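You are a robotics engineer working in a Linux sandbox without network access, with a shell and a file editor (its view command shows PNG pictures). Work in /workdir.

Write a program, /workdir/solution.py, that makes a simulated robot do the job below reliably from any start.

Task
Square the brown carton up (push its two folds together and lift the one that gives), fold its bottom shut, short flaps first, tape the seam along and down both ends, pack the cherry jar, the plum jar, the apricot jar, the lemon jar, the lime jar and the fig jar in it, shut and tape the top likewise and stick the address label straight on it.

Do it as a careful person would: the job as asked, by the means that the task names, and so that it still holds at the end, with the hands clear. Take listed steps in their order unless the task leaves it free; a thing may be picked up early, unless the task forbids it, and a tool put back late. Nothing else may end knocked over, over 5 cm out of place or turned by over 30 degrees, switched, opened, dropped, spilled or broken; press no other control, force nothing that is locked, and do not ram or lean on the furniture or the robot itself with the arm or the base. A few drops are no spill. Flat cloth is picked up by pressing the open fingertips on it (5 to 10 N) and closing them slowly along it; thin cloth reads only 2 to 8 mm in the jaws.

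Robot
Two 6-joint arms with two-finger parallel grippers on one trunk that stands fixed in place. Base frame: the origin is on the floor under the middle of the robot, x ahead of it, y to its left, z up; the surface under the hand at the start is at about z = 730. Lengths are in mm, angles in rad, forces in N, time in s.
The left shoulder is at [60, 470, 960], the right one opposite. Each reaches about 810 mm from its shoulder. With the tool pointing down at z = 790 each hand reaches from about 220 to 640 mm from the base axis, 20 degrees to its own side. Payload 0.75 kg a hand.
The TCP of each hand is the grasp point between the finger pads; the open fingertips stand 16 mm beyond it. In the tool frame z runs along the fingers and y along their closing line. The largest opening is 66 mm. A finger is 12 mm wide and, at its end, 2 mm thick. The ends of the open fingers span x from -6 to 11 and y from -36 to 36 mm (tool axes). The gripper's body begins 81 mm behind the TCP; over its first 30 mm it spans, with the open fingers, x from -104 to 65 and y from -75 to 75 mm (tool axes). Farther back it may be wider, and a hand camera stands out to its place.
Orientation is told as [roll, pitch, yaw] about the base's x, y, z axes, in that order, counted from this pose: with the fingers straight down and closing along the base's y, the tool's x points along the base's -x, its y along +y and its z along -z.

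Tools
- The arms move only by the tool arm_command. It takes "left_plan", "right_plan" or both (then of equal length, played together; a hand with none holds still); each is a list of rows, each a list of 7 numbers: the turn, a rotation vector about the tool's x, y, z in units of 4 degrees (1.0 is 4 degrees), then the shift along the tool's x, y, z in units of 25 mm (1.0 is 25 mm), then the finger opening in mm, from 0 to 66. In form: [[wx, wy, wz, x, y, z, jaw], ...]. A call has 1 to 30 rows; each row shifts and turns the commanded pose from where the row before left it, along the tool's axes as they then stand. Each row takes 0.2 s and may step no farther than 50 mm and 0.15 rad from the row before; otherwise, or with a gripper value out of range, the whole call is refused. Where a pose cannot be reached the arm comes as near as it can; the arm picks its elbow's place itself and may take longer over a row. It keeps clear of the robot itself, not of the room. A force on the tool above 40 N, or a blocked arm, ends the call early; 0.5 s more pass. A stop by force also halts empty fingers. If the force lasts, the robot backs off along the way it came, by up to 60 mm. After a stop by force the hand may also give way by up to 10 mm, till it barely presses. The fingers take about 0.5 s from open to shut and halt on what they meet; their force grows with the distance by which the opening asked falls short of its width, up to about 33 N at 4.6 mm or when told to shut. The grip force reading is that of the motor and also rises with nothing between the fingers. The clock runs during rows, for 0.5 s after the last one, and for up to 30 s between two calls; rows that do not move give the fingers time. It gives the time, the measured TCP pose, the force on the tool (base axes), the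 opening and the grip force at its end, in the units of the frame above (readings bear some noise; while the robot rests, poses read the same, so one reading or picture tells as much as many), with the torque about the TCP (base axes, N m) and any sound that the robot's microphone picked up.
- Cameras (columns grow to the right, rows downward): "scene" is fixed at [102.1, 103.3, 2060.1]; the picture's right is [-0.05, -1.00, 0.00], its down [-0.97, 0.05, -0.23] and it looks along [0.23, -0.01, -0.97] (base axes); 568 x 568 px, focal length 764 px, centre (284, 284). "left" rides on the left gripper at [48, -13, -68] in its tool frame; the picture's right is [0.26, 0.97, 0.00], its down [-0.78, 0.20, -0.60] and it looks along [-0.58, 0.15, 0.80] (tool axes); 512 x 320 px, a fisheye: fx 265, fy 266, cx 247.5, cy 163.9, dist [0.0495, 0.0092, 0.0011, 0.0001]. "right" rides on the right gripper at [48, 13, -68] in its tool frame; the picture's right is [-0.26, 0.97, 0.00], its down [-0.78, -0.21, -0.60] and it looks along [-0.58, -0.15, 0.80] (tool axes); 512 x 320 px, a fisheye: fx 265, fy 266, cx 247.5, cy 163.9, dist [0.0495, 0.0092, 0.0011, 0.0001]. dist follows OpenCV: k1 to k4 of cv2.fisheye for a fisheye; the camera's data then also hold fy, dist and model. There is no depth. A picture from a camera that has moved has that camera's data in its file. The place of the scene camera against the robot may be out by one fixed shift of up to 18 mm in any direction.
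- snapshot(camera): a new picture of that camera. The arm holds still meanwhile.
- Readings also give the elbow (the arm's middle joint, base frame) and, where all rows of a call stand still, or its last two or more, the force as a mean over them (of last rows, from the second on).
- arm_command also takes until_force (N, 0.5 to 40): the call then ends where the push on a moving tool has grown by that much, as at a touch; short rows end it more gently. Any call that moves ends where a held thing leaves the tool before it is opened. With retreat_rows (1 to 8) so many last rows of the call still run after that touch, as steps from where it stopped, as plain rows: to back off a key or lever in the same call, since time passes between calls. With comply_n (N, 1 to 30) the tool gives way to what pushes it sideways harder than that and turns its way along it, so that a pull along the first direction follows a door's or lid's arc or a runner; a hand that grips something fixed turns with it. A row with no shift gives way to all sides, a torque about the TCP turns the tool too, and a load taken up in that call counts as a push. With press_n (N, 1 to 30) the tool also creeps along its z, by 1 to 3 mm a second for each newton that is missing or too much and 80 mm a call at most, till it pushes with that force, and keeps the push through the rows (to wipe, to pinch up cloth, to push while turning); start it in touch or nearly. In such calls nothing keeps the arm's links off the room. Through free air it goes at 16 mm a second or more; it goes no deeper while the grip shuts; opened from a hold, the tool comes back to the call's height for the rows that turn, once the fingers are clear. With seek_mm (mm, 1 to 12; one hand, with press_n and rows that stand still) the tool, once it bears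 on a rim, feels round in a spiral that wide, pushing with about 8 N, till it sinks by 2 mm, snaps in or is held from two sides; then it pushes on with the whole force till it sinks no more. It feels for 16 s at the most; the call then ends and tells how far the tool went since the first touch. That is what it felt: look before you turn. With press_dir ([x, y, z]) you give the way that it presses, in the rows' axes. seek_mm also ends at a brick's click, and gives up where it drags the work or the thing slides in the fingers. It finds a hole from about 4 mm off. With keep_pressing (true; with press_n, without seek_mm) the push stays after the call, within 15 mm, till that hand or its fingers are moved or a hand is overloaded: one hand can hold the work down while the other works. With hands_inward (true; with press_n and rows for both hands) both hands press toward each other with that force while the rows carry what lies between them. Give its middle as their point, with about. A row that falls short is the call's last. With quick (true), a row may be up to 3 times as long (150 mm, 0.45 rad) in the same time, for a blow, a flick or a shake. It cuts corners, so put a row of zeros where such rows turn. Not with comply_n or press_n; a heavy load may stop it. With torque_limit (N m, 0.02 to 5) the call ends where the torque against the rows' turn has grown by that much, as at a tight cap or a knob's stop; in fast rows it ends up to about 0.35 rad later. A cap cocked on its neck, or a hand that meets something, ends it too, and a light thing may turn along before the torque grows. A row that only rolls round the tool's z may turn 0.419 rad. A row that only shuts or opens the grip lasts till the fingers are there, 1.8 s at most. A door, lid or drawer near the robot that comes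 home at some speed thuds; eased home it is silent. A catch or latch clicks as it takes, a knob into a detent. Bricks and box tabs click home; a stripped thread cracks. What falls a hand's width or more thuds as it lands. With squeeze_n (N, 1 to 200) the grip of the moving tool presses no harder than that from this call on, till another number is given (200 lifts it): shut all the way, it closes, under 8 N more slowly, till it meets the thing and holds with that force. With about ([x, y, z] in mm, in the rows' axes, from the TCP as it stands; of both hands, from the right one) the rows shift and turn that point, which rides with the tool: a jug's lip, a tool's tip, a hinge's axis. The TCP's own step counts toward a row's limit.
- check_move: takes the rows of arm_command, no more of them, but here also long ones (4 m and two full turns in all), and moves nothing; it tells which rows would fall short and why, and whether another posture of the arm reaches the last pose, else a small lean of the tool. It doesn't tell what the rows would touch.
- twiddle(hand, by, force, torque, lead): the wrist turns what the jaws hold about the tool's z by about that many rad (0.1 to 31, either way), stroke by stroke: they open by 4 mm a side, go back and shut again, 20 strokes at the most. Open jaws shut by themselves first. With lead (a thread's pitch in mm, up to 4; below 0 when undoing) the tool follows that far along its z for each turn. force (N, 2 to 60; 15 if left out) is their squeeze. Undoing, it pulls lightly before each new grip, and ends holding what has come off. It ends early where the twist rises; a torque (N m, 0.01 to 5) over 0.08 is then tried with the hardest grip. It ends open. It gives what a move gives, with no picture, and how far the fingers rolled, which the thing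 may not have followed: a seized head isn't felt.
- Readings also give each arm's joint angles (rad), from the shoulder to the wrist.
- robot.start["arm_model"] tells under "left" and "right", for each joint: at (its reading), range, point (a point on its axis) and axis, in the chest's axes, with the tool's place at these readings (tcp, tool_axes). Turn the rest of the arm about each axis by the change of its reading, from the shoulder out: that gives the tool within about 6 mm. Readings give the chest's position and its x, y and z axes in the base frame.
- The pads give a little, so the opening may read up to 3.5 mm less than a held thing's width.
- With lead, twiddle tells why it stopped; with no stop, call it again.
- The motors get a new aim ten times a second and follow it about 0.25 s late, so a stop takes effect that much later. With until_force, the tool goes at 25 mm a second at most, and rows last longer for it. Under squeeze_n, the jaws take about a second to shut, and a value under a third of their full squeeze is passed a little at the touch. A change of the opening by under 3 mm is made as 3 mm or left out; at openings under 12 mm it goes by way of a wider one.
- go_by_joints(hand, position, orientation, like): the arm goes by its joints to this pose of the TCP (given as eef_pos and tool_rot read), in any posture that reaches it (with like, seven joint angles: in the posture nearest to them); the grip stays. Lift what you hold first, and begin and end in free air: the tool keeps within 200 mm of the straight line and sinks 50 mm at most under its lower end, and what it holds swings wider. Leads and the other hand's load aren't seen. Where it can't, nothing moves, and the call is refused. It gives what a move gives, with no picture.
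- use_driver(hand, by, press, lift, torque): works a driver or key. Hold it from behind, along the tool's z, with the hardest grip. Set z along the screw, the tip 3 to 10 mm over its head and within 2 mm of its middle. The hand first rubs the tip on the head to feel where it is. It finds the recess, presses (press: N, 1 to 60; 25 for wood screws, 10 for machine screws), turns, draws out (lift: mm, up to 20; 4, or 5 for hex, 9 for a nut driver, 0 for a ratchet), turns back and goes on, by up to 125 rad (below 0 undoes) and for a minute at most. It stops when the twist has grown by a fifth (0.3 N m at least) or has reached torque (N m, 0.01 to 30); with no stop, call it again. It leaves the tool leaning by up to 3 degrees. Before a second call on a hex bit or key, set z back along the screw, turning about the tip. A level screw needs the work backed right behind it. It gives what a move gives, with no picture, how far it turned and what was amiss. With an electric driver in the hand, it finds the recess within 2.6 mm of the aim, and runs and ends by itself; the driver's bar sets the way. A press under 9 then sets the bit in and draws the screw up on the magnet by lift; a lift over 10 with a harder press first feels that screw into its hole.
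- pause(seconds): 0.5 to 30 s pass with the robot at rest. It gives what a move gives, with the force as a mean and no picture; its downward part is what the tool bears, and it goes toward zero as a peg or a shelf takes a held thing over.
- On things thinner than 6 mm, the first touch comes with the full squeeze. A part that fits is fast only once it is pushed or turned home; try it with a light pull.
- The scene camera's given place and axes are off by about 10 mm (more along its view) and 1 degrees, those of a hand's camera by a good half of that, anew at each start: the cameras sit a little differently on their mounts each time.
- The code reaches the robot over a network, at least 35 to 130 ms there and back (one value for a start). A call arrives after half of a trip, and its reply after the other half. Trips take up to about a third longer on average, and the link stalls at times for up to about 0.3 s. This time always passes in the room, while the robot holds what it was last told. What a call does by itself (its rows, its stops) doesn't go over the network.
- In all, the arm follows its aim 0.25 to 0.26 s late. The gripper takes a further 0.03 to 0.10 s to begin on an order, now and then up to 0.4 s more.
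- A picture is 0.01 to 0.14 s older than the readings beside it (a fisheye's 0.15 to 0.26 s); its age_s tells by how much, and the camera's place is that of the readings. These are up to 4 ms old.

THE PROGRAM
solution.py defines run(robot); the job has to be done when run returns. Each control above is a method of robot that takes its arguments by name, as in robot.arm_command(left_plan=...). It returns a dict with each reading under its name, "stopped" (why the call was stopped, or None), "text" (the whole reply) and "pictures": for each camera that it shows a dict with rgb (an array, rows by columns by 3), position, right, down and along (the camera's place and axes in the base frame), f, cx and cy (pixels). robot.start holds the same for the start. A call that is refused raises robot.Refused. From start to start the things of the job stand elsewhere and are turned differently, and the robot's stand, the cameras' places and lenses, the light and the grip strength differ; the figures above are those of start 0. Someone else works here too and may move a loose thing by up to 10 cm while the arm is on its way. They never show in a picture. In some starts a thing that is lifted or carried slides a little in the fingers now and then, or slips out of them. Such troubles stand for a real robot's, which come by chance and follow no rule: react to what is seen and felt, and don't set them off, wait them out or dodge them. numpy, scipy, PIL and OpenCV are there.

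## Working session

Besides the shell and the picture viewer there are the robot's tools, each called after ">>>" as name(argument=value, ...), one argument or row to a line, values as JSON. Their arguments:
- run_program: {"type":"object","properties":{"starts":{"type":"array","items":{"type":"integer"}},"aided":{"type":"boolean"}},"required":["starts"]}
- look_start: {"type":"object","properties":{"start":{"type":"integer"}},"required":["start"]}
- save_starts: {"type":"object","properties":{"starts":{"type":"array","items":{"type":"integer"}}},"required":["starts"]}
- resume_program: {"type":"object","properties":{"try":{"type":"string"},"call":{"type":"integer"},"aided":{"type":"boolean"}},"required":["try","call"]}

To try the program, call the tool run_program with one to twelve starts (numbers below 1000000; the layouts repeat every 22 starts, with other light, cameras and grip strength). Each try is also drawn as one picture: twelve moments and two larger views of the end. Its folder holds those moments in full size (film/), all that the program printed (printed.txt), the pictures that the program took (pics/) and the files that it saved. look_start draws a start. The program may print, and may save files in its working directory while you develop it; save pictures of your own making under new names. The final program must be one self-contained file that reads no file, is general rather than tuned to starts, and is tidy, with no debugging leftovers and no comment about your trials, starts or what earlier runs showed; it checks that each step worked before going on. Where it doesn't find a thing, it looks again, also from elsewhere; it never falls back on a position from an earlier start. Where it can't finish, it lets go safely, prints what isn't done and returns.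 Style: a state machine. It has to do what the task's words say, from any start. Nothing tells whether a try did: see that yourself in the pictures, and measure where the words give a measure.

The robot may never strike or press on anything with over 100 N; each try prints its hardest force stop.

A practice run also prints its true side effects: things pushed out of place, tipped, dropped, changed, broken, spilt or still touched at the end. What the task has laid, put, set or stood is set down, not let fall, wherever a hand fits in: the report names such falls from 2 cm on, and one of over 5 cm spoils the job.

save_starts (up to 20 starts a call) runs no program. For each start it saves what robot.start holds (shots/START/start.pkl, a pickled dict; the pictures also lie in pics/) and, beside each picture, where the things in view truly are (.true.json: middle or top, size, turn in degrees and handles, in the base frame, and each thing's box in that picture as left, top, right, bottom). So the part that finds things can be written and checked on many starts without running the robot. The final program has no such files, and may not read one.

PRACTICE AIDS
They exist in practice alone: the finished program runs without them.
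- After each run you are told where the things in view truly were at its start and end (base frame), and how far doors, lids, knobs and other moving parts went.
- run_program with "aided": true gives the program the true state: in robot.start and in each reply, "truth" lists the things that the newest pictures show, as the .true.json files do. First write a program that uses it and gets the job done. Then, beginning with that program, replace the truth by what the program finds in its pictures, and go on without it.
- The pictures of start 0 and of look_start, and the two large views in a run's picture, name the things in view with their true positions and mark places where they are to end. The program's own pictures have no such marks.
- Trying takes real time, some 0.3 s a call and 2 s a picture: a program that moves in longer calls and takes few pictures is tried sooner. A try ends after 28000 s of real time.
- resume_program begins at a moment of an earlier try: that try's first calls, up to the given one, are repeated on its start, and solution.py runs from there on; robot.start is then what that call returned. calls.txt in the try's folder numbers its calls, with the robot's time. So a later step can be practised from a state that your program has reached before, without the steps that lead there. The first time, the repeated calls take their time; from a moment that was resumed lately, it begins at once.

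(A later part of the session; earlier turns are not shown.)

```bash
cd /workdir && sed -n 520,900p src/f_job.py
```

```text
    def fold_short(self):
        """Bend the short flaps as far as they go, so that they stay nearly level."""
        return self.push_pair(SHORT_FLAPS, *((136, 78) if self.carton.upright else (150, 82)), (45, 30))

    def raise_long(self):
        placed = Standing(*SHUT_PLACE, 0, *self.carton.flaps, rim=UPRIGHT)
        return self.bend_flap(1, placed.folded({1: -2}), (-25, -8, 12, 12, -2))

    def fold_over(self):
        """Fold the top's long flaps over the short ones, which the jars keep from being bent far enough to stay level.

        The right hand takes the first long flap loosely and so deep that its inner fingertip holds the near short flap down.
        """
        rig, carton = self.rig, self.carton
        roll = [carton.flap(1, a) @ tip([-46, 0, 5], aim(leaning(X, 53), Y)) for a in np.linspace(carton.flaps[1] / 2, 48, 6)]
        hold = [self.fingertip(0, a, 25, 10) for a in (60, 100)]
        above = shifted(hold[1], 115 * Z - 10 * carton.u)
        roll, = rig.begin(40, right=either_roll([shifted(backed(roll[0], 70), 12 * Z), shifted(roll[0], 20 * Z), *roll, backed(roll[-1], 100)]))
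        rig.move(right=roll[1:3], mm=12, hold=1)
        rig.grip('right', 10, hold=1)
        self.note('caged')
        rig.begin(0, left=[[above, *hold]])
        rig.move(left=hold, mm=15, hold=1)
        self.note('held')
        rig.move(right=roll[3:6], mm=8, deg=3.5)
        self.note('28')
        rig.move(right=roll[6:-1], mm=8, deg=3.5)
        self.note('46')
        rig.move(left=above, mm=20)
        first, = rig.begin(left=self.push_paths('left', 1, 38, 94, 51, (45, 45), 20))
        rig.move(left=first[1:6], mm=15)
        self.note('taken')
        rig.grip('right', 20, hold=1)
        rig.move(right=roll[-1], mm=15)
        self.note('out')
        rig.move(left=first[6:12], mm=8)
        rig.move(left=[first[11]] * 2, push=-14 * Z)
        self.note('pinned')
        second, = rig.begin(0, right=self.push_paths('right', 3, carton.flaps[3], 98, 51, (45, 50)))
        rig.move(right=second[1], mm=20)
        rig.move(right=second[2:12], mm=10, hold=15)
        self.note('both')
        rig.move(left=first[12:17], right=second[12:17], mm=7, push=NO_PUSH)
        rig.move(left=first[17], right=second[17], mm=25)
        self.look(carton.folded({0: 87, 1: 51, 2: 87, 3: 51}), 5, 7)
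        return self.next_state()

    def roll_flap(self, i, angle):
        """The right hand's pose as it holds a long flap by its near end."""
        end = 1 if i == 1 else -1
        return self.carton.flap(i, angle) @ pose([-88 * end, 0, 56], aim(leaning(end * X, 65), -end * Y))

    def fold_long(self):
        """Roll the first long flap in while the other hand keeps the far short flap out of its way."""
        rig, carton = self.rig, self.carton
        roll = [self.roll_flap(3, a) for a in np.linspace(carton.flaps[3], 55, 5)] + [self.roll_flap(3, 72)]
        hold = [self.fingertip(0, a, lean, -10) for a, lean in ((60, 40), (100, 35))]
        rig.begin(40, right=[[backed(roll[0], 60), *roll]])
        rig.move(right=roll[0], mm=15, hold=1)
        self.pinch('right')
        rig.begin(0, left=[[shifted(hold[0], 70 * Z), *hold]])
        rig.move(left=hold, mm=15, hold=1)
        self.note('held')
        rig.move(right=roll[1:-1], mm=8, deg=3.5)
        self.note('55')
        rig.move(left=[shifted(hold[1], 25 * carton.u + 30 * Z), shifted(hold[1], 30 * carton.u + 30 * carton.v + 120 * Z)], mm=20)
        rig.park('left')
        rig.move(right=[roll[-1], self.roll_flap(3, 50)], mm=8, deg=4)
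        self.expect(Standing(*TAPE_PLACE, carton.skew, 85, carton.flaps[1], 85, 31, rim=carton.rim))
        rig.move(right=[self.roll_flap(3, 50), self.roll_flap(3, 43)], mm=12, deg=3, hold=1)
        rig.grip('right', 25, hold=1)
        rig.move(right=backed(rig['right'].aimed, 60), mm=20)
        self.look(self.carton, 7)
        return self.next_state()

    def fold_last(self):
        rig, carton = self.rig, self.carton
        roll = [self.roll_flap(1, a) for a in (*np.linspace(carton.flaps[1], 72, 6), 38)]
        roll, = rig.begin(40, right=either_roll([backed(roll[0], 60), *roll, backed(roll[-1], 60)]))
        rig.move(right=roll[1], mm=15, hold=1)
        self.pinch('right')
        rig.move(right=roll[2:-1], mm=8, deg=4)
        rig.grip('right', 25, hold=1)
        rig.move(right=roll[-1], mm=20)
        self.look(carton.folded({1: 31}), 5)
        return self.next_state()

    def press_long(self):
        return self.push_pair(LONG_FLAPS, 98, 51, (45, 50))

    # ------------------------------------------------------------ taping

    def gun_path(self, gun):
        """From a view over the roll down to the handle; a little askew where the wrist would be at its end."""
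        for askew in (0, 4, -4, 8, -8, 12, -12):
            grasp = gun @ GUN_GRASP
            grasp = about(grasp[:3, 3], Z, askew) @ grasp
            path = [shifted(grasp, 40 * gun[:3, 0] + 170 * Z), shifted(grasp, 100 * Z), shifted(grasp, 45 * Z), grasp]
            if self.rig.can('left', [path], 0.08):
                return path
        raise Trouble('the tape gun is out of reach')

    def fetch_gun(self):
        rig = self.rig
        rough = self.search(spot_gun, 'tape gun')
        rig.park('right')
        rig.begin(56, left=[self.gun_path(rough)])
        gun = spot_gun(rig.picture('left'))
        self.note('gun', gun)
        if gun is None or apart(gun, rough)[0] > 30:
            raise Trouble('the tape gun has moved')
        path, = rig.begin(left=[self.gun_path(gun)[1:]])
        rig.move(left=path[1:], mm=16, hold=1)
        self.pinch('left', 15)
        self.gun_home, self.gun_grip, self.sealed = path[-1], gun_grip(42), False
        rig.loads['left'] = gun_load(self.gun_grip)
        rig.move(left=shifted(self.gun_home, 190 * Z), mm=15, hold=1)
        self.feel_gun()
        return 'aim_gun'

    def feel_gun(self):
        """See how the gun hangs in the hand."""
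        rig = self.rig
        grip = held_gun(rig.picture('left'), forward('left', rig['left'].q), [self.gun_grip, *map(gun_grip, (35, 42, 49, 56))])
        self.note('grip', grip)
        if grip is None:
            raise Trouble('the tape gun does not show in the hand')
        self.gun_grip, rig.loads['left'] = grip, gun_load(grip)

    def bar(self, u, v, height):
        """The pose in which the right fingers lie across the top of the carton."""
        return self.carton.T @ tip([u + 10, v, 8 + height], turn(Z, -15) @ aim(leaning(Y, 62), X))

    def roller(self, stage):
        """The left hand's pose and its push at a stage of the roller's way; the gun yields a little in the grip."""
        u, height, slant, along, up = stage
        force, back = vec(along, 0, up), -vec(cos(slant), 0, sin(slant))
        gun = pose([u, 0, height], aim(Y, cross(Y, back)))
        hand = gun @ inv(self.gun_grip)
        torque = cross(gun[:3, 3] - hand[:3, 3], force)[1] / 1000
        return self.carton.T @ about(hand[:3, 3], Y, -GRIP_YIELD * torque) @ hand, -self.carton.T[:3, :3] @ force

    def aim_gun(self):
        self.rig.begin(left=[[self.roller(stage)[0] for part in ROLLER_WAY.values() for stage in part]])
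        self.feel_gun()
        self.note('aimed')
        return 'hold_shut'

    def hold_shut(self):
        rig = self.rig
        path = [self.bar(50, 38, 85), self.bar(50, 38, 55), self.bar(50, 24, 0)]
        rig.begin(30, right=[path])
        rig.move(right=path[1], mm=20)
        rig.move(right=path[2], mm=8, push=-10 * Z)
        rig.move(right=[path[2]] * 3, push=-22 * Z, hold=1)
        self.note('held')
        return 'tape'

    def roll(self, stages, mm):
        """Take the roller through the stages. Gives how often the tape was heard to come off the roll, and to part."""
        rig = self.rig
        rig.heard.clear()
        for stage in stages:
            hand, push = self.roller(stage)
            rig.move(left=between(rig['left'].aimed, hand, 4), push=push, mm=mm, deg=4)
            self.note(f'{stage[:2]} {dict(rig.heard)}')
        return rig.heard['rip'], rig.heard['snap']

    def tape(self):
        """Roll the tape up the near end, along the seam and down the far end, and cut it there."""
        rig, heard = self.rig, {}
        rig['left'].bearing = self.gun_grip[:3, 3]
        for part, stages in ROLLER_WAY.items():
            if part == 'second half':
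                rig.move(right=self.bar(50, 24, 18), mm=10, push=NO_PUSH)
                rig.move(right=[self.bar(50, -50, 18), self.bar(0, -50, 18)], mm=20)
                rig.move(right=self.bar(0, -50, 0), mm=6, push=-22 * Z, hold=1)
            free = not any(stages[-1][3:])
            heard[part] = self.roll(stages, 16 if free else 7)
            if free and part != 'away':
                self.feel_gun()
                self.roll(stages[-1:], 16)
                rig.settle('left')
        rig['left'].bearing = np.zeros(3)
        rig.move(right=self.bar(0, -50, 70), mm=15, push=NO_PUSH)
        rig.park('right')
        self.sealed = all(heard[part][0] >= 2 for part in ('near end', 'first half', 'second half', 'far end'))
        self.note(f'heard {heard}')
        return 'return_gun'

    def return_gun(self):
        rig, home = self.rig, self.gun_home
        rig.park('right')
        rig.begin(left=[[shifted(home, 190 * Z), shifted(home, 150 * Z)]])
        rig.move(left=shifted(home, 2 * Z), mm=12, hold=1)
        self.note('down')
        rig.grip('left', 56, hold=1)
        rig.loads['left'], self.gun_home = (), None
        rig.move(left=shifted(home, 110 * Z), mm=25)
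        self.look(self.carton.folded({1: 90, 3: 90}) if self.sealed else self.carton, 5, 7)
        if self.sealed and min(self.carton.flaps[1::2]) > 78:
            self.seams += 1
        else:
            print('The tape has not taken all along the seam.')
        return self.next_state()

    # ------------------------------------------------------------ turning the carton over and packing it

    def stroke(self, side, quarter):
        """A hand's poses as it comes to a long wall, gives the carton a quarter turn toward itself and leaves it.

        The fingertips have a hold on the card only while they are nearly square to it.
        """
        s, start = SIDE[side], self.carton.values[:3]
        grip = vec(45, 0, -46) if quarter else vec(6, 0, 22)

        def hand(t, lift, half=78):
            a = 90 * (quarter + t)
            x, y, yaw = start + min(a / 90, 1) * (FLIP_PLACE - start)
            height = TABLE + 106 * sin(a) + (131 * cos(a) if a < 90 else -59 * cos(a))
            tube = pose([x, y, height + lift], turn(Z, yaw)) @ pose(-30 * sin(a) * X, turn(Y, -a))
            return tube @ pose(grip, turn(Y, 90 * (quarter + 1))) @ tip(half * s * Y, aim(leaning(-s * Y, 90 - 7 * t), s * X))

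        return [hand(0, 50, 115), hand(0, 0, 98), hand(0, 0), hand(0, 20), *[hand(t, 25) for t in np.linspace(0.125, 1, 8)],
                hand(1, -2), hand(1, 2, 98), hand(1, 50, 115)]

    def flip(self):
        """Press the long walls between both hands and turn the carton over, a quarter turn at a time."""
        rig = self.rig
        for quarter in (0, 1):
            left, right = rig.begin(48, **{side: [self.stroke(side, quarter)] for side in SIDE})
            squeeze = {side: 14 * path[2][:3, 2] for side, path in zip(SIDE, (left, right))}
            rig.move(left=left[1], right=right[1], mm=20)
            rig.move(left=left[2], right=right[2], mm=6)
            rig.move(left=[left[2]] * 3, right=[right[2]] * 3, push=squeeze, hold=1)
            self.note('squeezed')
            rig.move(left=left[3:8], right=right[3:8], mm=10, deg=5)
            self.note('turning')
            rig.move(left=left[8:12], right=right[8:12], mm=10, deg=5)
            self.note('turned')
            rig.move(left=left[12], right=right[12], mm=6, hold=1)
            self.note('down')
            rig.move(left=left[13], right=right[13], mm=6, push=NO_PUSH)
            rig.move(left=left[14], right=right[14], mm=20)
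            self.note('off')
        self.look(Standing(*FLIP_PLACE, 0, 0, 0, 0, 0, rim=UPRIGHT))
        return self.next_state()

    def draw_near(self):
        """Bring the carton to where both hands reach into it."""
        if self.clear_away(lambda p: near_place(p, *np.linspace(self.carton.values[:3], PACK_PLACE, 3))):
            return 'draw_near'
        return self.bend_flap(1, Standing(*PACK_PLACE, 0, *self.carton.flaps, rim=UPRIGHT), ())

    def spread(self):
        """Bend two opposite top flaps outward, to make way for the hands."""
        rig, carton, paths = self.rig, self.carton, {}
        flaps = LONG_FLAPS if max(carton.flaps[1::2]) > -26 else SHORT_FLAPS
        for side, i in zip(SIDE, flaps):
            outward = carton.flap(i, 0)[:3, 1]
            R = aim(leaning(-outward, 20), cross(Z, outward))
            angles = *np.linspace(carton.flaps[i] + 25, -90, 9), -65, -45, -28
            path = [tip(apply(carton.flap(i, a), np.interp(a, (-50, 25), (50, 64)) * Z), R) for a in angles]
            paths[side] = [[shifted(path[0], 50 * Z), *path, shifted(path[-1], 50 * Z)]]
        left, right = rig.begin(60, **paths)
        for part, mm, hold in ((slice(1, 2), 20, 0), (slice(2, 6), 9, 0), (slice(6, 10), 9, 3), (slice(10, 13), 9, 0), (slice(13, 14), 25, 0)):
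            rig.move(left=left[part], right=right[part], mm=mm, hold=hold)
            self.note('spread')
        self.look(carton.folded(dict.fromkeys(flaps, -44)), *[4 + i for i in flaps])
        return self.next_state()

    def way_to_pack(self, name, lid, carton, slots):
        """A hand and one of the places in the carton for a jar that stands there, or None."""
        for lean in sorted({slot[-1] for slot in slots}, key=abs):
            paths = jar_paths(lid, lean, self.obstacles(name, carton))
            for side in (side for side in ('right', 'left') if self.rig.can(side, paths, 0.15)):
                for slot in slots:
                    if slot[-1] == lean and self.rig.can(side, slot_paths(carton, side, slot), 0.08):
                        return side, slot
        return None

    def pack(self):
        """Pack the next jar that can be had, if need be by way of a handier spot."""
        self.follow_jars()
        carton = self.carton
        free = [slot for slot in SLOTS if all(np.linalg.norm(p[:2] - slot[:2]) > 45 for p in self.packed.values())]
        for name in (name for name in JARS if name in self.jars):
            way = self.way_to_pack(name, self.jars[name], carton, free)
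            if way:
                side, slot = way
                if self.take_jar(name, side, slot[-1]):
                    self.set_jar(side, *self.rig.begin(**{side: slot_paths(carton, side, slot)}), jaw=55)
                    self.packed[name] = vec(*slot[:2], LID_LEVEL + slot[2] - carton.rim)
                    del self.jars[name]
            if way or self.move_jar(name, lambda spot: self.way_to_pack(name, spot, carton, free)):
                self.look(carton)
                return self.next_state()
        raise Trouble(f"out of reach: {', '.join(self.jars)}")

    # ------------------------------------------------------------ the label

    def label_place(self, side):
        """Where the label belongs: on the long flap at the side of the hand that brings it."""
        return self.carton.T @ pose([0, 34 * SIDE[side], 1])

    def label_ways(self):
        """The ways to take the label and lay it on: how well the arm follows, the hand, and its hold."""
        blocks, ways = [self.carton.parts[0], feeder_blocks(self.label)[0], ROOM[2]], []
        for side in SIDE:
            for hold in label_holds(side):
                paths = peel_path(self.label, hold), lay_path(self.label_place(side), hold)
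                if is_clear(paths[0], blocks, HAND_BALLS[2:]):
                    ways.append((min(self.rig.best(side, path) for path in paths), side, hold))
        return ways

    def fetch_label(self):
        rig = self.rig
        self.find_label()
        closer = [label for label in (trace_label(picture, self.label) for picture in rig.peek(self.label[:3, 3], 260)) if label is not None]
        self.label = blend(closer[0], closer[-1], 0.5) if closer else self.label
        self.note(f'label {len(closer)}', self.label)
        _, side, hold = max(self.label_ways(), key=lambda way: way[0])
        rig.park(other(side))
        path, = rig.begin(24, **{side: [peel_path(self.label, hold)]})
        rig.move(**{side: path[1]}, mm=20)
        rig.settle(side)
        rig.move(**{side: path[2]}, mm=8, hold=1)
        self.pinch(side, 0)
        self.label_hand = side, hold
        rig.move(**{side: path[3]}, mm=6)
        self.note('peeling')
        rig.move(**{side: path[4:]}, mm=8)
        self.note('peeled')
        return 'lay_label'

    def press_label(self, side, place, spots):
        """Press on the label with open fingertips at spots along it; they would drag it if they slid."""
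        rig, path = self.rig, [place @ tip([spots[0], 0, 70], aim(leaning(-X, 25), -Y))]
        path += [shifted(path[0], place[:3, :3] @ (along - spots[0], 0, height - 70)) for along in spots for height in (12, 1)]
        path, = rig.begin(40, **{side: either_roll([*path, shifted(path[-1], 70 * Z)])})
        for above, down in zip(path[1:-1:2], path[2::2]):
            rig.move(**{side: above}, mm=15)
            rig.move(**{side: [down] * 2}, mm=6, push=-8 * Z, hold=1)
            self.note('pressed')
            rig.move(**{side: [above] * 2}, mm=12, push=NO_PUSH)
        rig.move(**{side: path[-1]}, mm=25)

    def lay_label(self):
        """One hand lays the label down; the other presses it on, first its far end and then the rest."""
        rig, (side, hold) = self.rig, self.label_hand
        place = self.label_place(side)
        rig.park(other(side))
        path, = rig.begin(**{side: [lay_path(place, hold)]})
        left_behind = spot_label(rig.picture('scene'))
        if left_behind is not None and apart(left_behind, self.label)[0] < 110:
            self.label_hand = None
            raise Trouble('the label is still on its feeder')
        rig.move(**{side: path[1:-1]}, mm=8, hold=1)
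        self.note('laid')
        self.press_label(other(side), place, (48, 28, 8))
        rig.grip(side, 14, hold=1)
        self.label_hand, self.labelled = None, True
        rig.move(**{side: [path[-1], shifted(path[-1], 60 * Z)]}, mm=8)
        rig.park(side)
        self.press_label(other(side), place, (-12, -32, -50))
        pictures = self.look(self.carton)
        seen = [label for label in (trace_label(picture, self.label_place(side)) for picture in pictures) if label is not None]
        self.note(f'label {[np.round(apart(label, self.label_place(side)), 1).tolist() for label in seen]}')
        if not seen or apart(seen[0], self.label_place(side))[1] > 8:
            print('The label is not seen to lie straight on the carton.')
        return 'done'


def run(robot):
    Job(robot).work()
```

```bash
cd /workdir && cat src/c_travel.py src/d_carton.py src/c_fit.py
```

```text
# ---------------------------------------------------------------- travel through free air

PARK = vec(0.55, -0.35, 1.93, 0, 1.56, 0)
# Balls that cover a hand: x, y, z in tool axes, and the radius.
HAND_BALLS = np.array([[2, -34, 8, 9], [2, 34, 8, 9], [-6, -42, -35, 20], [-6, 42, -35, 20], [-8, -58, -92, 22], [-8, 58, -92, 22],
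                       [-8, 0, -105, 36], [47, 0, -84, 22], [-80, 0, -100, 30], [0, 0, -155, 45], [0, 0, -205, 45]], float)


class Block:
    """A box-shaped obstacle: its pose and its half sizes, and a radius by which it is larger all round."""

    def __init__(self, T, half, radius=0.0):
        self.into, self.half, self.radius = inv(T), np.asarray(half, float), radius

    def distance(self, points):
        out = np.abs(apply(self.into, points)) - self.half
        return np.linalg.norm(np.maximum(out, 0), axis=-1) + np.minimum(out.max(-1), 0) - self.radius


def is_clear(path, blocks, balls=HAND_BALLS):
    """Whether the hand keeps off the blocks in all of these poses."""
    points = np.array([apply(T, balls[:, :3]) for T in path])
    return all(np.min(block.distance(points) - balls[:, 3]) > 4 for block in blocks)


ROOM = [Block(pose([500, 0, 640]), [900, 900, 140]),  # the table and the low things on it
        Block(pose([0, 0, 740]), [172, 900, 98]),  # the robot's stand
        Block(pose([790, 350, 800], turn(Y, 35)), [70, 330, 250])]  # the leaflet


def arm_balls(side, q, load=()):
    T, joints, _ = chain(side, q)
    balls = np.vstack([HAND_BALLS, *load])
    forearm = np.linspace(joints[2], joints[3], 4, endpoint=False)
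    return np.vstack([apply(T, balls[:, :3]), forearm]), np.append(balls[:, 3], [42] * 4)


def other(side):
    return 'right' if side == 'left' else 'left'


class Traveller(Rig):
    """A rig that finds its own way between the places where it works."""

    def __init__(self, robot):
        super().__init__(robot)
        self.blocks, self.loads = {}, {side: () for side in SIDE}

    def clearance(self, side, q, beside=None):
        points, radii = arm_balls(side, q, self.loads[side])
        room = min(np.min(block.distance(points) - radii) for block in [*ROOM, *self.blocks.values()])
        theirs, sizes = arm_balls(other(side), self[other(side)].goal if beside is None else beside, self.loads[other(side)])
        return min(room, np.min(np.linalg.norm(points[:, None] - theirs, axis=-1) - radii[:, None] - sizes))

    def ease(self, side, q, path):
        """The least margin from the joints' ends, a straight wrist and the furniture on the way from posture q through the poses."""
        worst = 0.35
        for A, B in zip(path[:1] + path, path):
            for T in between(A, B, steps(A, B, 40, 8)):
                last, q = q, nearest_posture(side, T, q)
                if q is None:
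                    return -1.0
                points, radii = arm_balls(side, q - self[side].offset, self.loads[side])
                room = min(np.min(block.distance(points) - radii) for block in ROOM[1:])
                worst = min(worst, margin(side, q - self[side].offset), 2 * wrist_bend(last, q)[0] - 0.1, 0.1 + room / 100)
        return worst

    def best(self, side, path):
        return max((self.ease(side, q, path) for q in postures(side, path[0])), default=-1)

    def can(self, side, paths, least=0.25):
        return any(self.ease(side, q, path) > least for path in paths for q in postures(side, path[0])[:1])

    def prefer(self, side, paths):
        """The first of the paths that the arm follows with ease; all of them if there is no such one."""
        return next(([path] for path in paths if self.can(side, [path], 0.2)), paths)

    def entry(self, side, paths):
        """Of equally good paths, the one that the arm follows best, and the posture in which to begin it."""
        options = []
        for path in paths:
            for q in postures(side, path[0]):
                room = self.ease(side, q, path)
                if room > 0.04:
                    flipped = q[4] < 0.15
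                    options.append((room * 8 - np.abs(q - PARK)[3:].sum() / 3 - 2 * flipped, q, path))
        if not options:
            raise Trouble(f'the {side} hand has no way to work at {np.round(paths[0][0][:3, 3])}')
        return max(options, key=lambda option: option[0])[1:]

    def raised(self, side, q, height):
        """Postures that have the tool of posture q higher up."""
        T = forward(side, q)
        options = [nearest_posture(side, shifted(T, (max(height - T[2, 3], 0)) * Z + toward), q)
                   for toward in (0 * Z, 70 * unit((shoulder(side) - T[:3, 3]) * (1, 1, 0)))]
        return [option for option in options if margin(side, option) > 0.08 and option[4] * q[4] > 0][:1]

    def route(self, side, q):
        start = self[side].goal
        routes = [[q]]
        for height in (940, 1040, 1120):
            up, down = self.raised(side, start, height), self.raised(side, q, height)
            routes += [down + [q], up + [q], up + down + [q], up + [PARK] + down + [q]]
        floor = min(20, self.clearance(side, start) - 2, self.clearance(side, q) - 2)

        def cost(stops):
            legs = list(zip([start] + stops, stops))
            room = min(self.clearance(side, p) for a, b in legs for p in np.linspace(a, b, 11))
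            return max(floor - room, 0) + sum(np.max(np.abs(b - a) * (2, 2, 2, 1, 1, 1)) + 0.1 for a, b in legs)

        return min(routes, key=cost)

    def track(self, side, stops):
        """The postures, row by row, on the way through the stops."""
        track, pace = [self[side].goal], 0.65 if len(self.loads[side]) else 1.0
        for q in stops:
            n = max(steps(forward(side, track[-1]), forward(side, q), 42 * pace, 7.5 * pace), math.ceil(np.abs(q - track[-1]).max() / 0.2))
            track += list(np.linspace(track[-1], q, n + 1)[1:])
        return track[1:]

    def follow(self, side, stops, jaw):
        """Go through the stops. Rows cannot take the wrist through straight, so there it goes by its joints."""
        start, ahead = self[side].goal, []
        for stop in stops:
            if start[4] * stop[4] < 0:
                straight, bend = start + (stop - start) * start[4] / (start[4] - stop[4]), np.eye(6)[4] * np.sign(stop[4])
                self.play({side: self.track(side, ahead + [straight - 0.3 * bend])}, jaw, NO_PUSH)
                self.go_by_joints(side, straight + 0.3 * bend)
                ahead = []
            start, ahead = stop, ahead + [stop]
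        self.play({side: self.track(side, ahead)}, jaw, NO_PUSH)

    def travel(self, jaw=None, **goals):
        """Bring one hand or both to postures, keeping clear of the room and of each other."""
        if len(goals) == 2 and all(q[4] * self[side].goal[4] > 0 for side, q in goals.items()):
            tracks = {side: self.track(side, self.route(side, q)) for side, q in goals.items()}
            n = max(map(len, tracks.values()))
            tracks = {side: track + track[-1:] * (n - len(track)) for side, track in tracks.items()}
            apiece = min(self.clearance(side, q, PARK) for side in tracks for q in tracks[side])
            if min(self.clearance('left', a, b) for a, b in zip(tracks['left'], tracks['right'])) > min(15, apiece - 1):
                return self.play(tracks, jaw, NO_PUSH)
        for side in sorted(goals, key=lambda side: -self.clearance(side, goals[side])):
            self.follow(side, self.route(side, goals[side]), jaw)

    def begin(self, jaw=None, **choices):
        """Travel to the first pose of the best of each hand's paths. Gives the paths that were chosen."""
        chosen = {side: self.entry(side, paths) for side, paths in choices.items()}
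        self.travel(jaw, **{side: q for side, (q, _) in chosen.items()})
        self.settle(*chosen)
        return [path for _, path in chosen.values()]

    def park(self, *sides):
        sides = [side for side in sides or SIDE if np.abs(self[side].goal - PARK).max() > 0.05]
        if sides:
            self.travel(**{side: PARK for side in sides})

    def peek(self, target, distance=360):
        """Pictures of a place from those of the empty hands that can have it in view above their open fingers."""
        goals = dict.fromkeys(SIDE, PARK)
        for side in SIDE:
            toward = unit((target - shoulder(side)) * (1, 1, 0))
            views = [pose(target - far * leaning(toward, tilt), aim(leaning(toward, tilt - 21), cross(Z, toward)))
                     for far in (distance, 0.8 * distance) for tilt in (32, 44, 20, 56, 8, 68, -5)]
            goals[side] = next((q for T in views for q in postures(side, T)[:1]
                                if self.ease(side, q, [T]) > 0.15 and self.clearance(side, q, goals[other(side)]) > 25), PARK)
        self.travel(66, **goals)
        return [self.picture(side) for side in SIDE if goals[side] is not PARK]

    def back_off(self, side, away):
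        """Draw a hand away from whatever it touches, and then up as far as it goes with ease."""
        arm = self[side]
        first, home = shifted(arm.aimed, away), unit((shoulder(side) - arm.aimed[:3, 3]) * (1, 1, 0))
        paths = [[first, shifted(first, rise * Z + inward * home)] for rise in (100, 50, 10) for inward in (0, 35)]
        self.move(**{side: max(paths, key=lambda path: min(self.ease(side, arm.goal, path), 0.06))}, mm=15)


def either_roll(path):
    """A path, and the same with the fingers changing places."""
    return [list(path), [T @ pose(0 * Z, turn(Z, 180)) for T in path]]


# ---------------------------------------------------------------- the carton

LONG, SHORT, DEEP, FLAP, CARD = 210.0, 150.0, 112.0, 75.0, 3.0
SHORT_FLAPS, LONG_FLAPS = (0, 2), (1, 3)
BOTTOM_UP, UPRIGHT = TABLE + FLAP + DEEP, TABLE + CARD + DEEP  # the height of the upper rim


class Lying:
    """The carton flat or on its side. Its frame is on the table under the lower long wall, x toward its top end."""

    parts, strides, hinges = (), np.diag([4.0, 4, 1.5, 3]), [3]

    def __init__(self, x, y, yaw, opening):
        self.values, self.opening = vec(x, y, yaw, opening), opening
        self.T = pose([x, y, TABLE], turn(Z, yaw))
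        self.slope = vec(0, -cos(opening), sin(opening)) * SHORT
        self.middle = self.T @ pose(self.slope / 2)

    def changed(self, values):
        return Lying(*values)

    def bent(self, hinge):
        """The values with other openings and the same middle."""
        return [vec(*apply(self.middle, cos(a) * SHORT / 2 * Y)[:2], self.values[2], a) for a in (2, *range(10, 111, 8))]

    def plates(self, eye):
        """The corners of each wall with its two flaps, in the order in which they cover each other."""
        along, slant = vec(DEEP / 2 + FLAP, 0, 0), turn(X, -self.opening)
        lower, upper = (CORNERS * (along + (0, 105, 1.6)) + lift for lift in (1.6 * Z, self.slope + 3.6 * Z + 1.6 * unit(self.slope)))
        ends = [(CORNERS * (along + (-4, 75, 1.6))) @ slant.T + self.slope / 2 + 3 * Z + side * (105 + 1.6 * sin(self.opening)) * Y
                for side in (-1, 1)]
        ends = ends if apply(inv(self.middle), eye) @ slant[:, 2] > 0 else ends[::-1]
        return [apply(self.T, plate) for plate in (lower, *ends, upper)]

    def block(self):
        return Block(self.middle, [DEEP / 2 + FLAP, (LONG + abs(self.slope[1])) / 2, self.slope[2] / 2 + 8])


class Standing:
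    """The carton on one end. Its frame is in the middle of the upper rim, x along the long walls.

    The upper flaps are numbered from +x round to the left; their angles count inward from upright.
    """

    strides, hinges = np.vstack([np.diag([4.0, 4, 2, 2, 5, 5, 5, 5]), [0, 0, 2, -2, 0, 0, 0, 0]]), [5, 7, 4, 6]

    def __init__(self, x, y, yaw, skew, *flaps, rim):
        self.values, self.yaw, self.skew, self.flaps, self.rim = vec(x, y, yaw, skew, *flaps), yaw, skew, vec(*flaps), rim
        self.T = pose([x, y, rim], turn(Z, yaw))
        self.u, self.v, self.upright = self.T[:3, 0], self.T[:3, 1], rim == UPRIGHT

    def flap(self, i, angle=None):
        """A flap's frame: in the middle of its hinge, y out of its outer face and z toward its edge."""
        sign = 1 if i < 2 else -1
        if i in SHORT_FLAPS:
            place, outward = vec(sign * 106, 0, -4), sign * level(self.skew)
        else:
            place, outward = sign * 76 * level(90 + self.skew), sign * Y
        return self.T @ pose(place, aim(Z, outward) @ turn(X, self.flaps[i] if angle is None else angle))

    def changed(self, values):
        return Standing(*values, rim=self.rim)

    def bent(self, hinge):
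        """The values with one flap at other angles."""
        return [np.where(np.arange(8) == hinge, a, self.values) for a in range(-66, 91, 6)]

    def plates(self, eye):
        """The corners of the floor, if there is one yet, of each wall and of each upper flap, in the order in which they cover each other."""
        height, shear = (self.rim - TABLE) / 2, np.array([X, level(90 + self.skew), Z])
        floor = [CORNERS * (105, 75, 1) - (2 * height - 5) * Z] * self.upright
        walls = [CORNERS * half + middle for sign in (1, -1) for half, middle in
                 (((1.6, 76, height - 2), (106.5 * sign, 0, -height - 2)), ((106, 1.6, height), (0, 76.5 * sign, -height)))]
        walls.sort(key=lambda wall: (apply(inv(self.T), eye) - wall.mean(0))[:2] @ unit(wall.mean(0)[:2]))
        frames = [self.flap(i) for i in range(4)]
        order = sorted(range(4), key=lambda i: (apply(inv(frames[i]), eye)[1] > 0, i % 2, -np.linalg.norm(frames[i][:3, 3] - eye)))
        flaps = [apply(frames[i], CORNERS * ((71, 102)[i % 2], 1.6, FLAP / 2) + FLAP / 2 * Z) for i in order]
        return [apply(self.T, plate @ shear) for plate in floor + walls] + flaps

    def folded(self, angles):
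        return Standing(*self.values[:4], *[angles.get(i, a) for i, a in enumerate(self.flaps)], rim=self.rim)

    def stands_at(self, place, mm, deg):
        return np.linalg.norm(self.values[:2] - place[:2]) < mm and abs(self.yaw - place[2]) < deg

    def block(self):
        out = FLAP * np.sin(np.radians(np.clip(-self.flaps, 0, 90)))
        top = self.rim + FLAP * max(map(cos, self.flaps))
        return Block(shifted(self.T, ((top + TABLE) / 2 - self.rim) * Z),
                     [108 + out[::2].max(), 78 + out[1::2].max(), (top - TABLE) / 2])

    @cached_property
    def parts(self):
        """Blocks that cover the walls and the upper flaps closely."""
        body = Block(shifted(self.T, (TABLE - self.rim) / 2 * Z), [108, 78, (self.rim - TABLE) / 2])
        return [body] + [Block(self.flap(i) @ pose(FLAP / 2 * Z), [(SHORT, LONG)[i % 2] / 2, 2, FLAP / 2]) for i in range(4)]


def middle_of(carton):
    return np.vstack(carton.plates(Z)).mean(0)


class CartonFit:
    """How well cartons near a guess fit the brown shape and its edges in some pictures, at so many mm to a pixel.

    What the clutter covers, a list of convex solids, tells nothing.
    """

    def __init__(self, pictures, guess, scale, clutter):
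        reach = np.linalg.norm(np.vstack(guess.plates(Z)) - middle_of(guess), axis=1).max() + 20 * scale - 10
        self.guess, self.views = guess, [View(picture, middle_of(guess), reach, scale) for picture in pictures]
        self.browns = [is_brown(view.colours) * (view.shown & (view.draw(clutter) == 0)) for view in self.views]

    def drawings(self, values):
        carton = self.guess.changed(values)
        return [view.draw(carton.plates(view.origin)) for view in self.views]

    def score(self, values):
        doubt = np.abs(values - self.guess.values) / np.abs(self.guess.strides).max(0)
        return sum(view.area_support(image > 0, brown) + 4 * view.edge_support(image)
                   for view, brown, image in zip(self.views, self.browns, self.drawings(values))) - 60 * np.sqrt(doubt).sum() * len(self.views)

    def agreement(self, values):
        """The share of the brown shape that agrees with the carton's outline."""
        wrong = right = 0
        for brown, image in zip(self.browns, self.drawings(values)):
            rim = (cv2.dilate(image, np.ones((21, 21))) > 0) & (image == 0)
            wrong += np.sum((image > 0) & (brown < -0.5)) + np.sum(rim & (brown > 0.5))
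            right += np.sum((image > 0) & (brown > 0))
        return (right - wrong) / max(right, 1)

    def climb(self, values, hinges, sizes):
        """Better values near these; of the hinges only those listed may bend."""
        fixed = [hinge for hinge in self.guess.hinges if hinge not in hinges]
        return climb(self.score, values, [stride for stride in self.guess.strides if not stride[fixed].any()], sizes)


def fit_carton(pictures, guess, hinges, clutter=()):
    """The carton near a guess that best fits the pictures, with some hinges free to be at any angle; and how well it agrees."""
    values = CartonFit(pictures, guess, 4.0, clutter).climb(guess.values, (), (4, 2, 1, 0.5))
    fit = CartonFit(pictures, guess.changed(values), 1.6, clutter)
    values = fit.climb(values, (), (0.5, 0.25))
    for hinge in hinges:
        values = max([values, *guess.changed(values).bent(hinge)], key=fit.score)
    values = fit.climb(values, guess.hinges if hinges else (), (0.5, 0.25, 0.25, 0.12))
    return guess.changed(values), fit.agreement(values)


def spot_carton(picture, guess):
    """The guess, moved to the largest brown patch in the picture and turned to fit it."""
    colours, shown, points = plan_view(picture, (100, -400), (800, 700), middle_of(guess)[2], 8.0)
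    brown = cv2.GaussianBlur(np.float32(shown & (is_brown(colours) > 0)), (0, 0), 10, borderType=cv2.BORDER_CONSTANT)
    values = guess.values.copy()
    values[:2] += (points[np.unravel_index(brown.argmax(), brown.shape)] - middle_of(guess))[:2]
    fit = CartonFit([picture], guess.changed(values), 6.0, ())
    turned = [fit.climb(values + a * np.eye(len(values))[2], (), (4, 2, 1)) for a in range(-45, 46, 15)]
    return guess.changed(max(turned, key=fit.score))


# ---------------------------------------------------------------- fitting shapes to pictures

CORNERS = np.array([(a, b, c) for a in (-1, 1) for b in (-1, 1) for c in (-1, 1)], float)
CIRCLE = np.array([level(a) for a in range(0, 360, 10)])
BALL = np.array([level(a) * cos(b) + Z * sin(b) for a in range(0, 360, 45) for b in (-90, -45, 0, 45, 90)])
JAR_SHAPE = np.vstack([(JAR_RADIUS + 3) * CIRCLE + z * Z for z in (2, -JAR_HEIGHT)])


def warmth(colours):
    red, _, blue = np.moveaxis(colours, -1, 0)
    return (red - blue) / (red + blue + 0.03)


def is_brown(colours):
    """From -1 to 1, how surely each pixel shows card. A dark one may show something in front of it."""
    sure = np.clip(np.minimum(warmth(colours) - 0.15, 0.62 - warmth(colours)) / 0.06, -1, 1)
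    return np.maximum(sure, -np.clip(colours.mean(2) * 2.5 - 0.4, 0.15, 1)).astype(np.float32)


class View:
    """The part of a picture round a point, as a pinhole camera with so many mm to a pixel there would see it."""

    def __init__(self, picture, centre, reach, scale):
        self.origin, self.half = picture.T[:3, 3], round(reach / scale)
        self.R, self.focal = aim(centre - self.origin, picture.T[:3, 1]), np.linalg.norm(centre - self.origin) / scale
        rays = np.stack(np.meshgrid(*[np.arange(-self.half, self.half + 1.0)] * 2, [self.focal]), -1)[:, :, 0]
        pixels = picture.project(self.origin + rays @ self.R.T)
        self.shown = picture.shows(pixels)
        self.colours = cv2.GaussianBlur(sample(balanced(picture), pixels), (0, 0), 0.8)
        light = np.sqrt(self.colours.mean(2)) * self.shown
        self.slopes = [np.minimum(np.abs(np.diff(light, axis=axis)) / scale, 0.04) / 0.04 - 0.15 for axis in (0, 1)]
        self.scale = scale

    def project(self, points):
        p = (points - self.origin) @ self.R
        return self.half + self.focal * p[:, :2] / np.maximum(p[:, 2:], 5)

    def draw(self, solids):
        """An image that holds the number, from 1 on, of the last of the convex solids that covers each pixel."""
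        image = np.zeros(self.shown.shape, np.uint8)
        for number, points in enumerate(solids, 1):
            cv2.fillConvexPoly(image, cv2.convexHull(np.round(16 * self.project(points)).astype(np.int32)), number, shift=4)
        return image

    def outline(self, points):
        """Points along the outline of a convex solid, and the outward direction at each of them in the view."""
        pixels = self.project(points)
        hull = cv2.convexHull(pixels.astype(np.float32), returnPoints=False).ravel()
        along, outward = [], []
        for a, b in zip(hull, np.roll(hull, -1)):
            length = np.linalg.norm(pixels[b] - pixels[a])
            n = min(int(length / 5 + 0.7), 80)
            along += [points[a] + (points[b] - points[a]) * (k + 0.5) / n for k in range(n)]
            outward += [(pixels[b] - pixels[a])[::-1] * (1, -1) / length] * n
        return np.reshape(along, (-1, 3)), np.reshape(outward, (-1, 2))

    def edge_support(self, image):
        """How much of the drawing's outlines, in mm, lies on edges in the picture."""
        return (self.slopes[0][image[1:] != image[:-1]].sum() + self.slopes[1][image[:, 1:] != image[:, :-1]].sum()) * self.scale

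    def area_support(self, region, likeness):
        """The sum of the likeness over a region, in square mm."""
        return cv2.mean(likeness, region.view(np.uint8))[0] * np.count_nonzero(region) * self.scale ** 2


def climb(score, values, strides, sizes):
    """Search for the values with the best score, along each of the strides in turn and in ever shorter steps."""
    best = score(values)
    for size in sizes:
        for stride in strides:
            for step in (size * stride, -size * stride):
                start = best
                while (trial := max((score(values + k * step), k) for k in (1, 2)))[0] > best:
                    best, values = trial[0], values + trial[1] * step
                if best > start:
                    break
    return values
```

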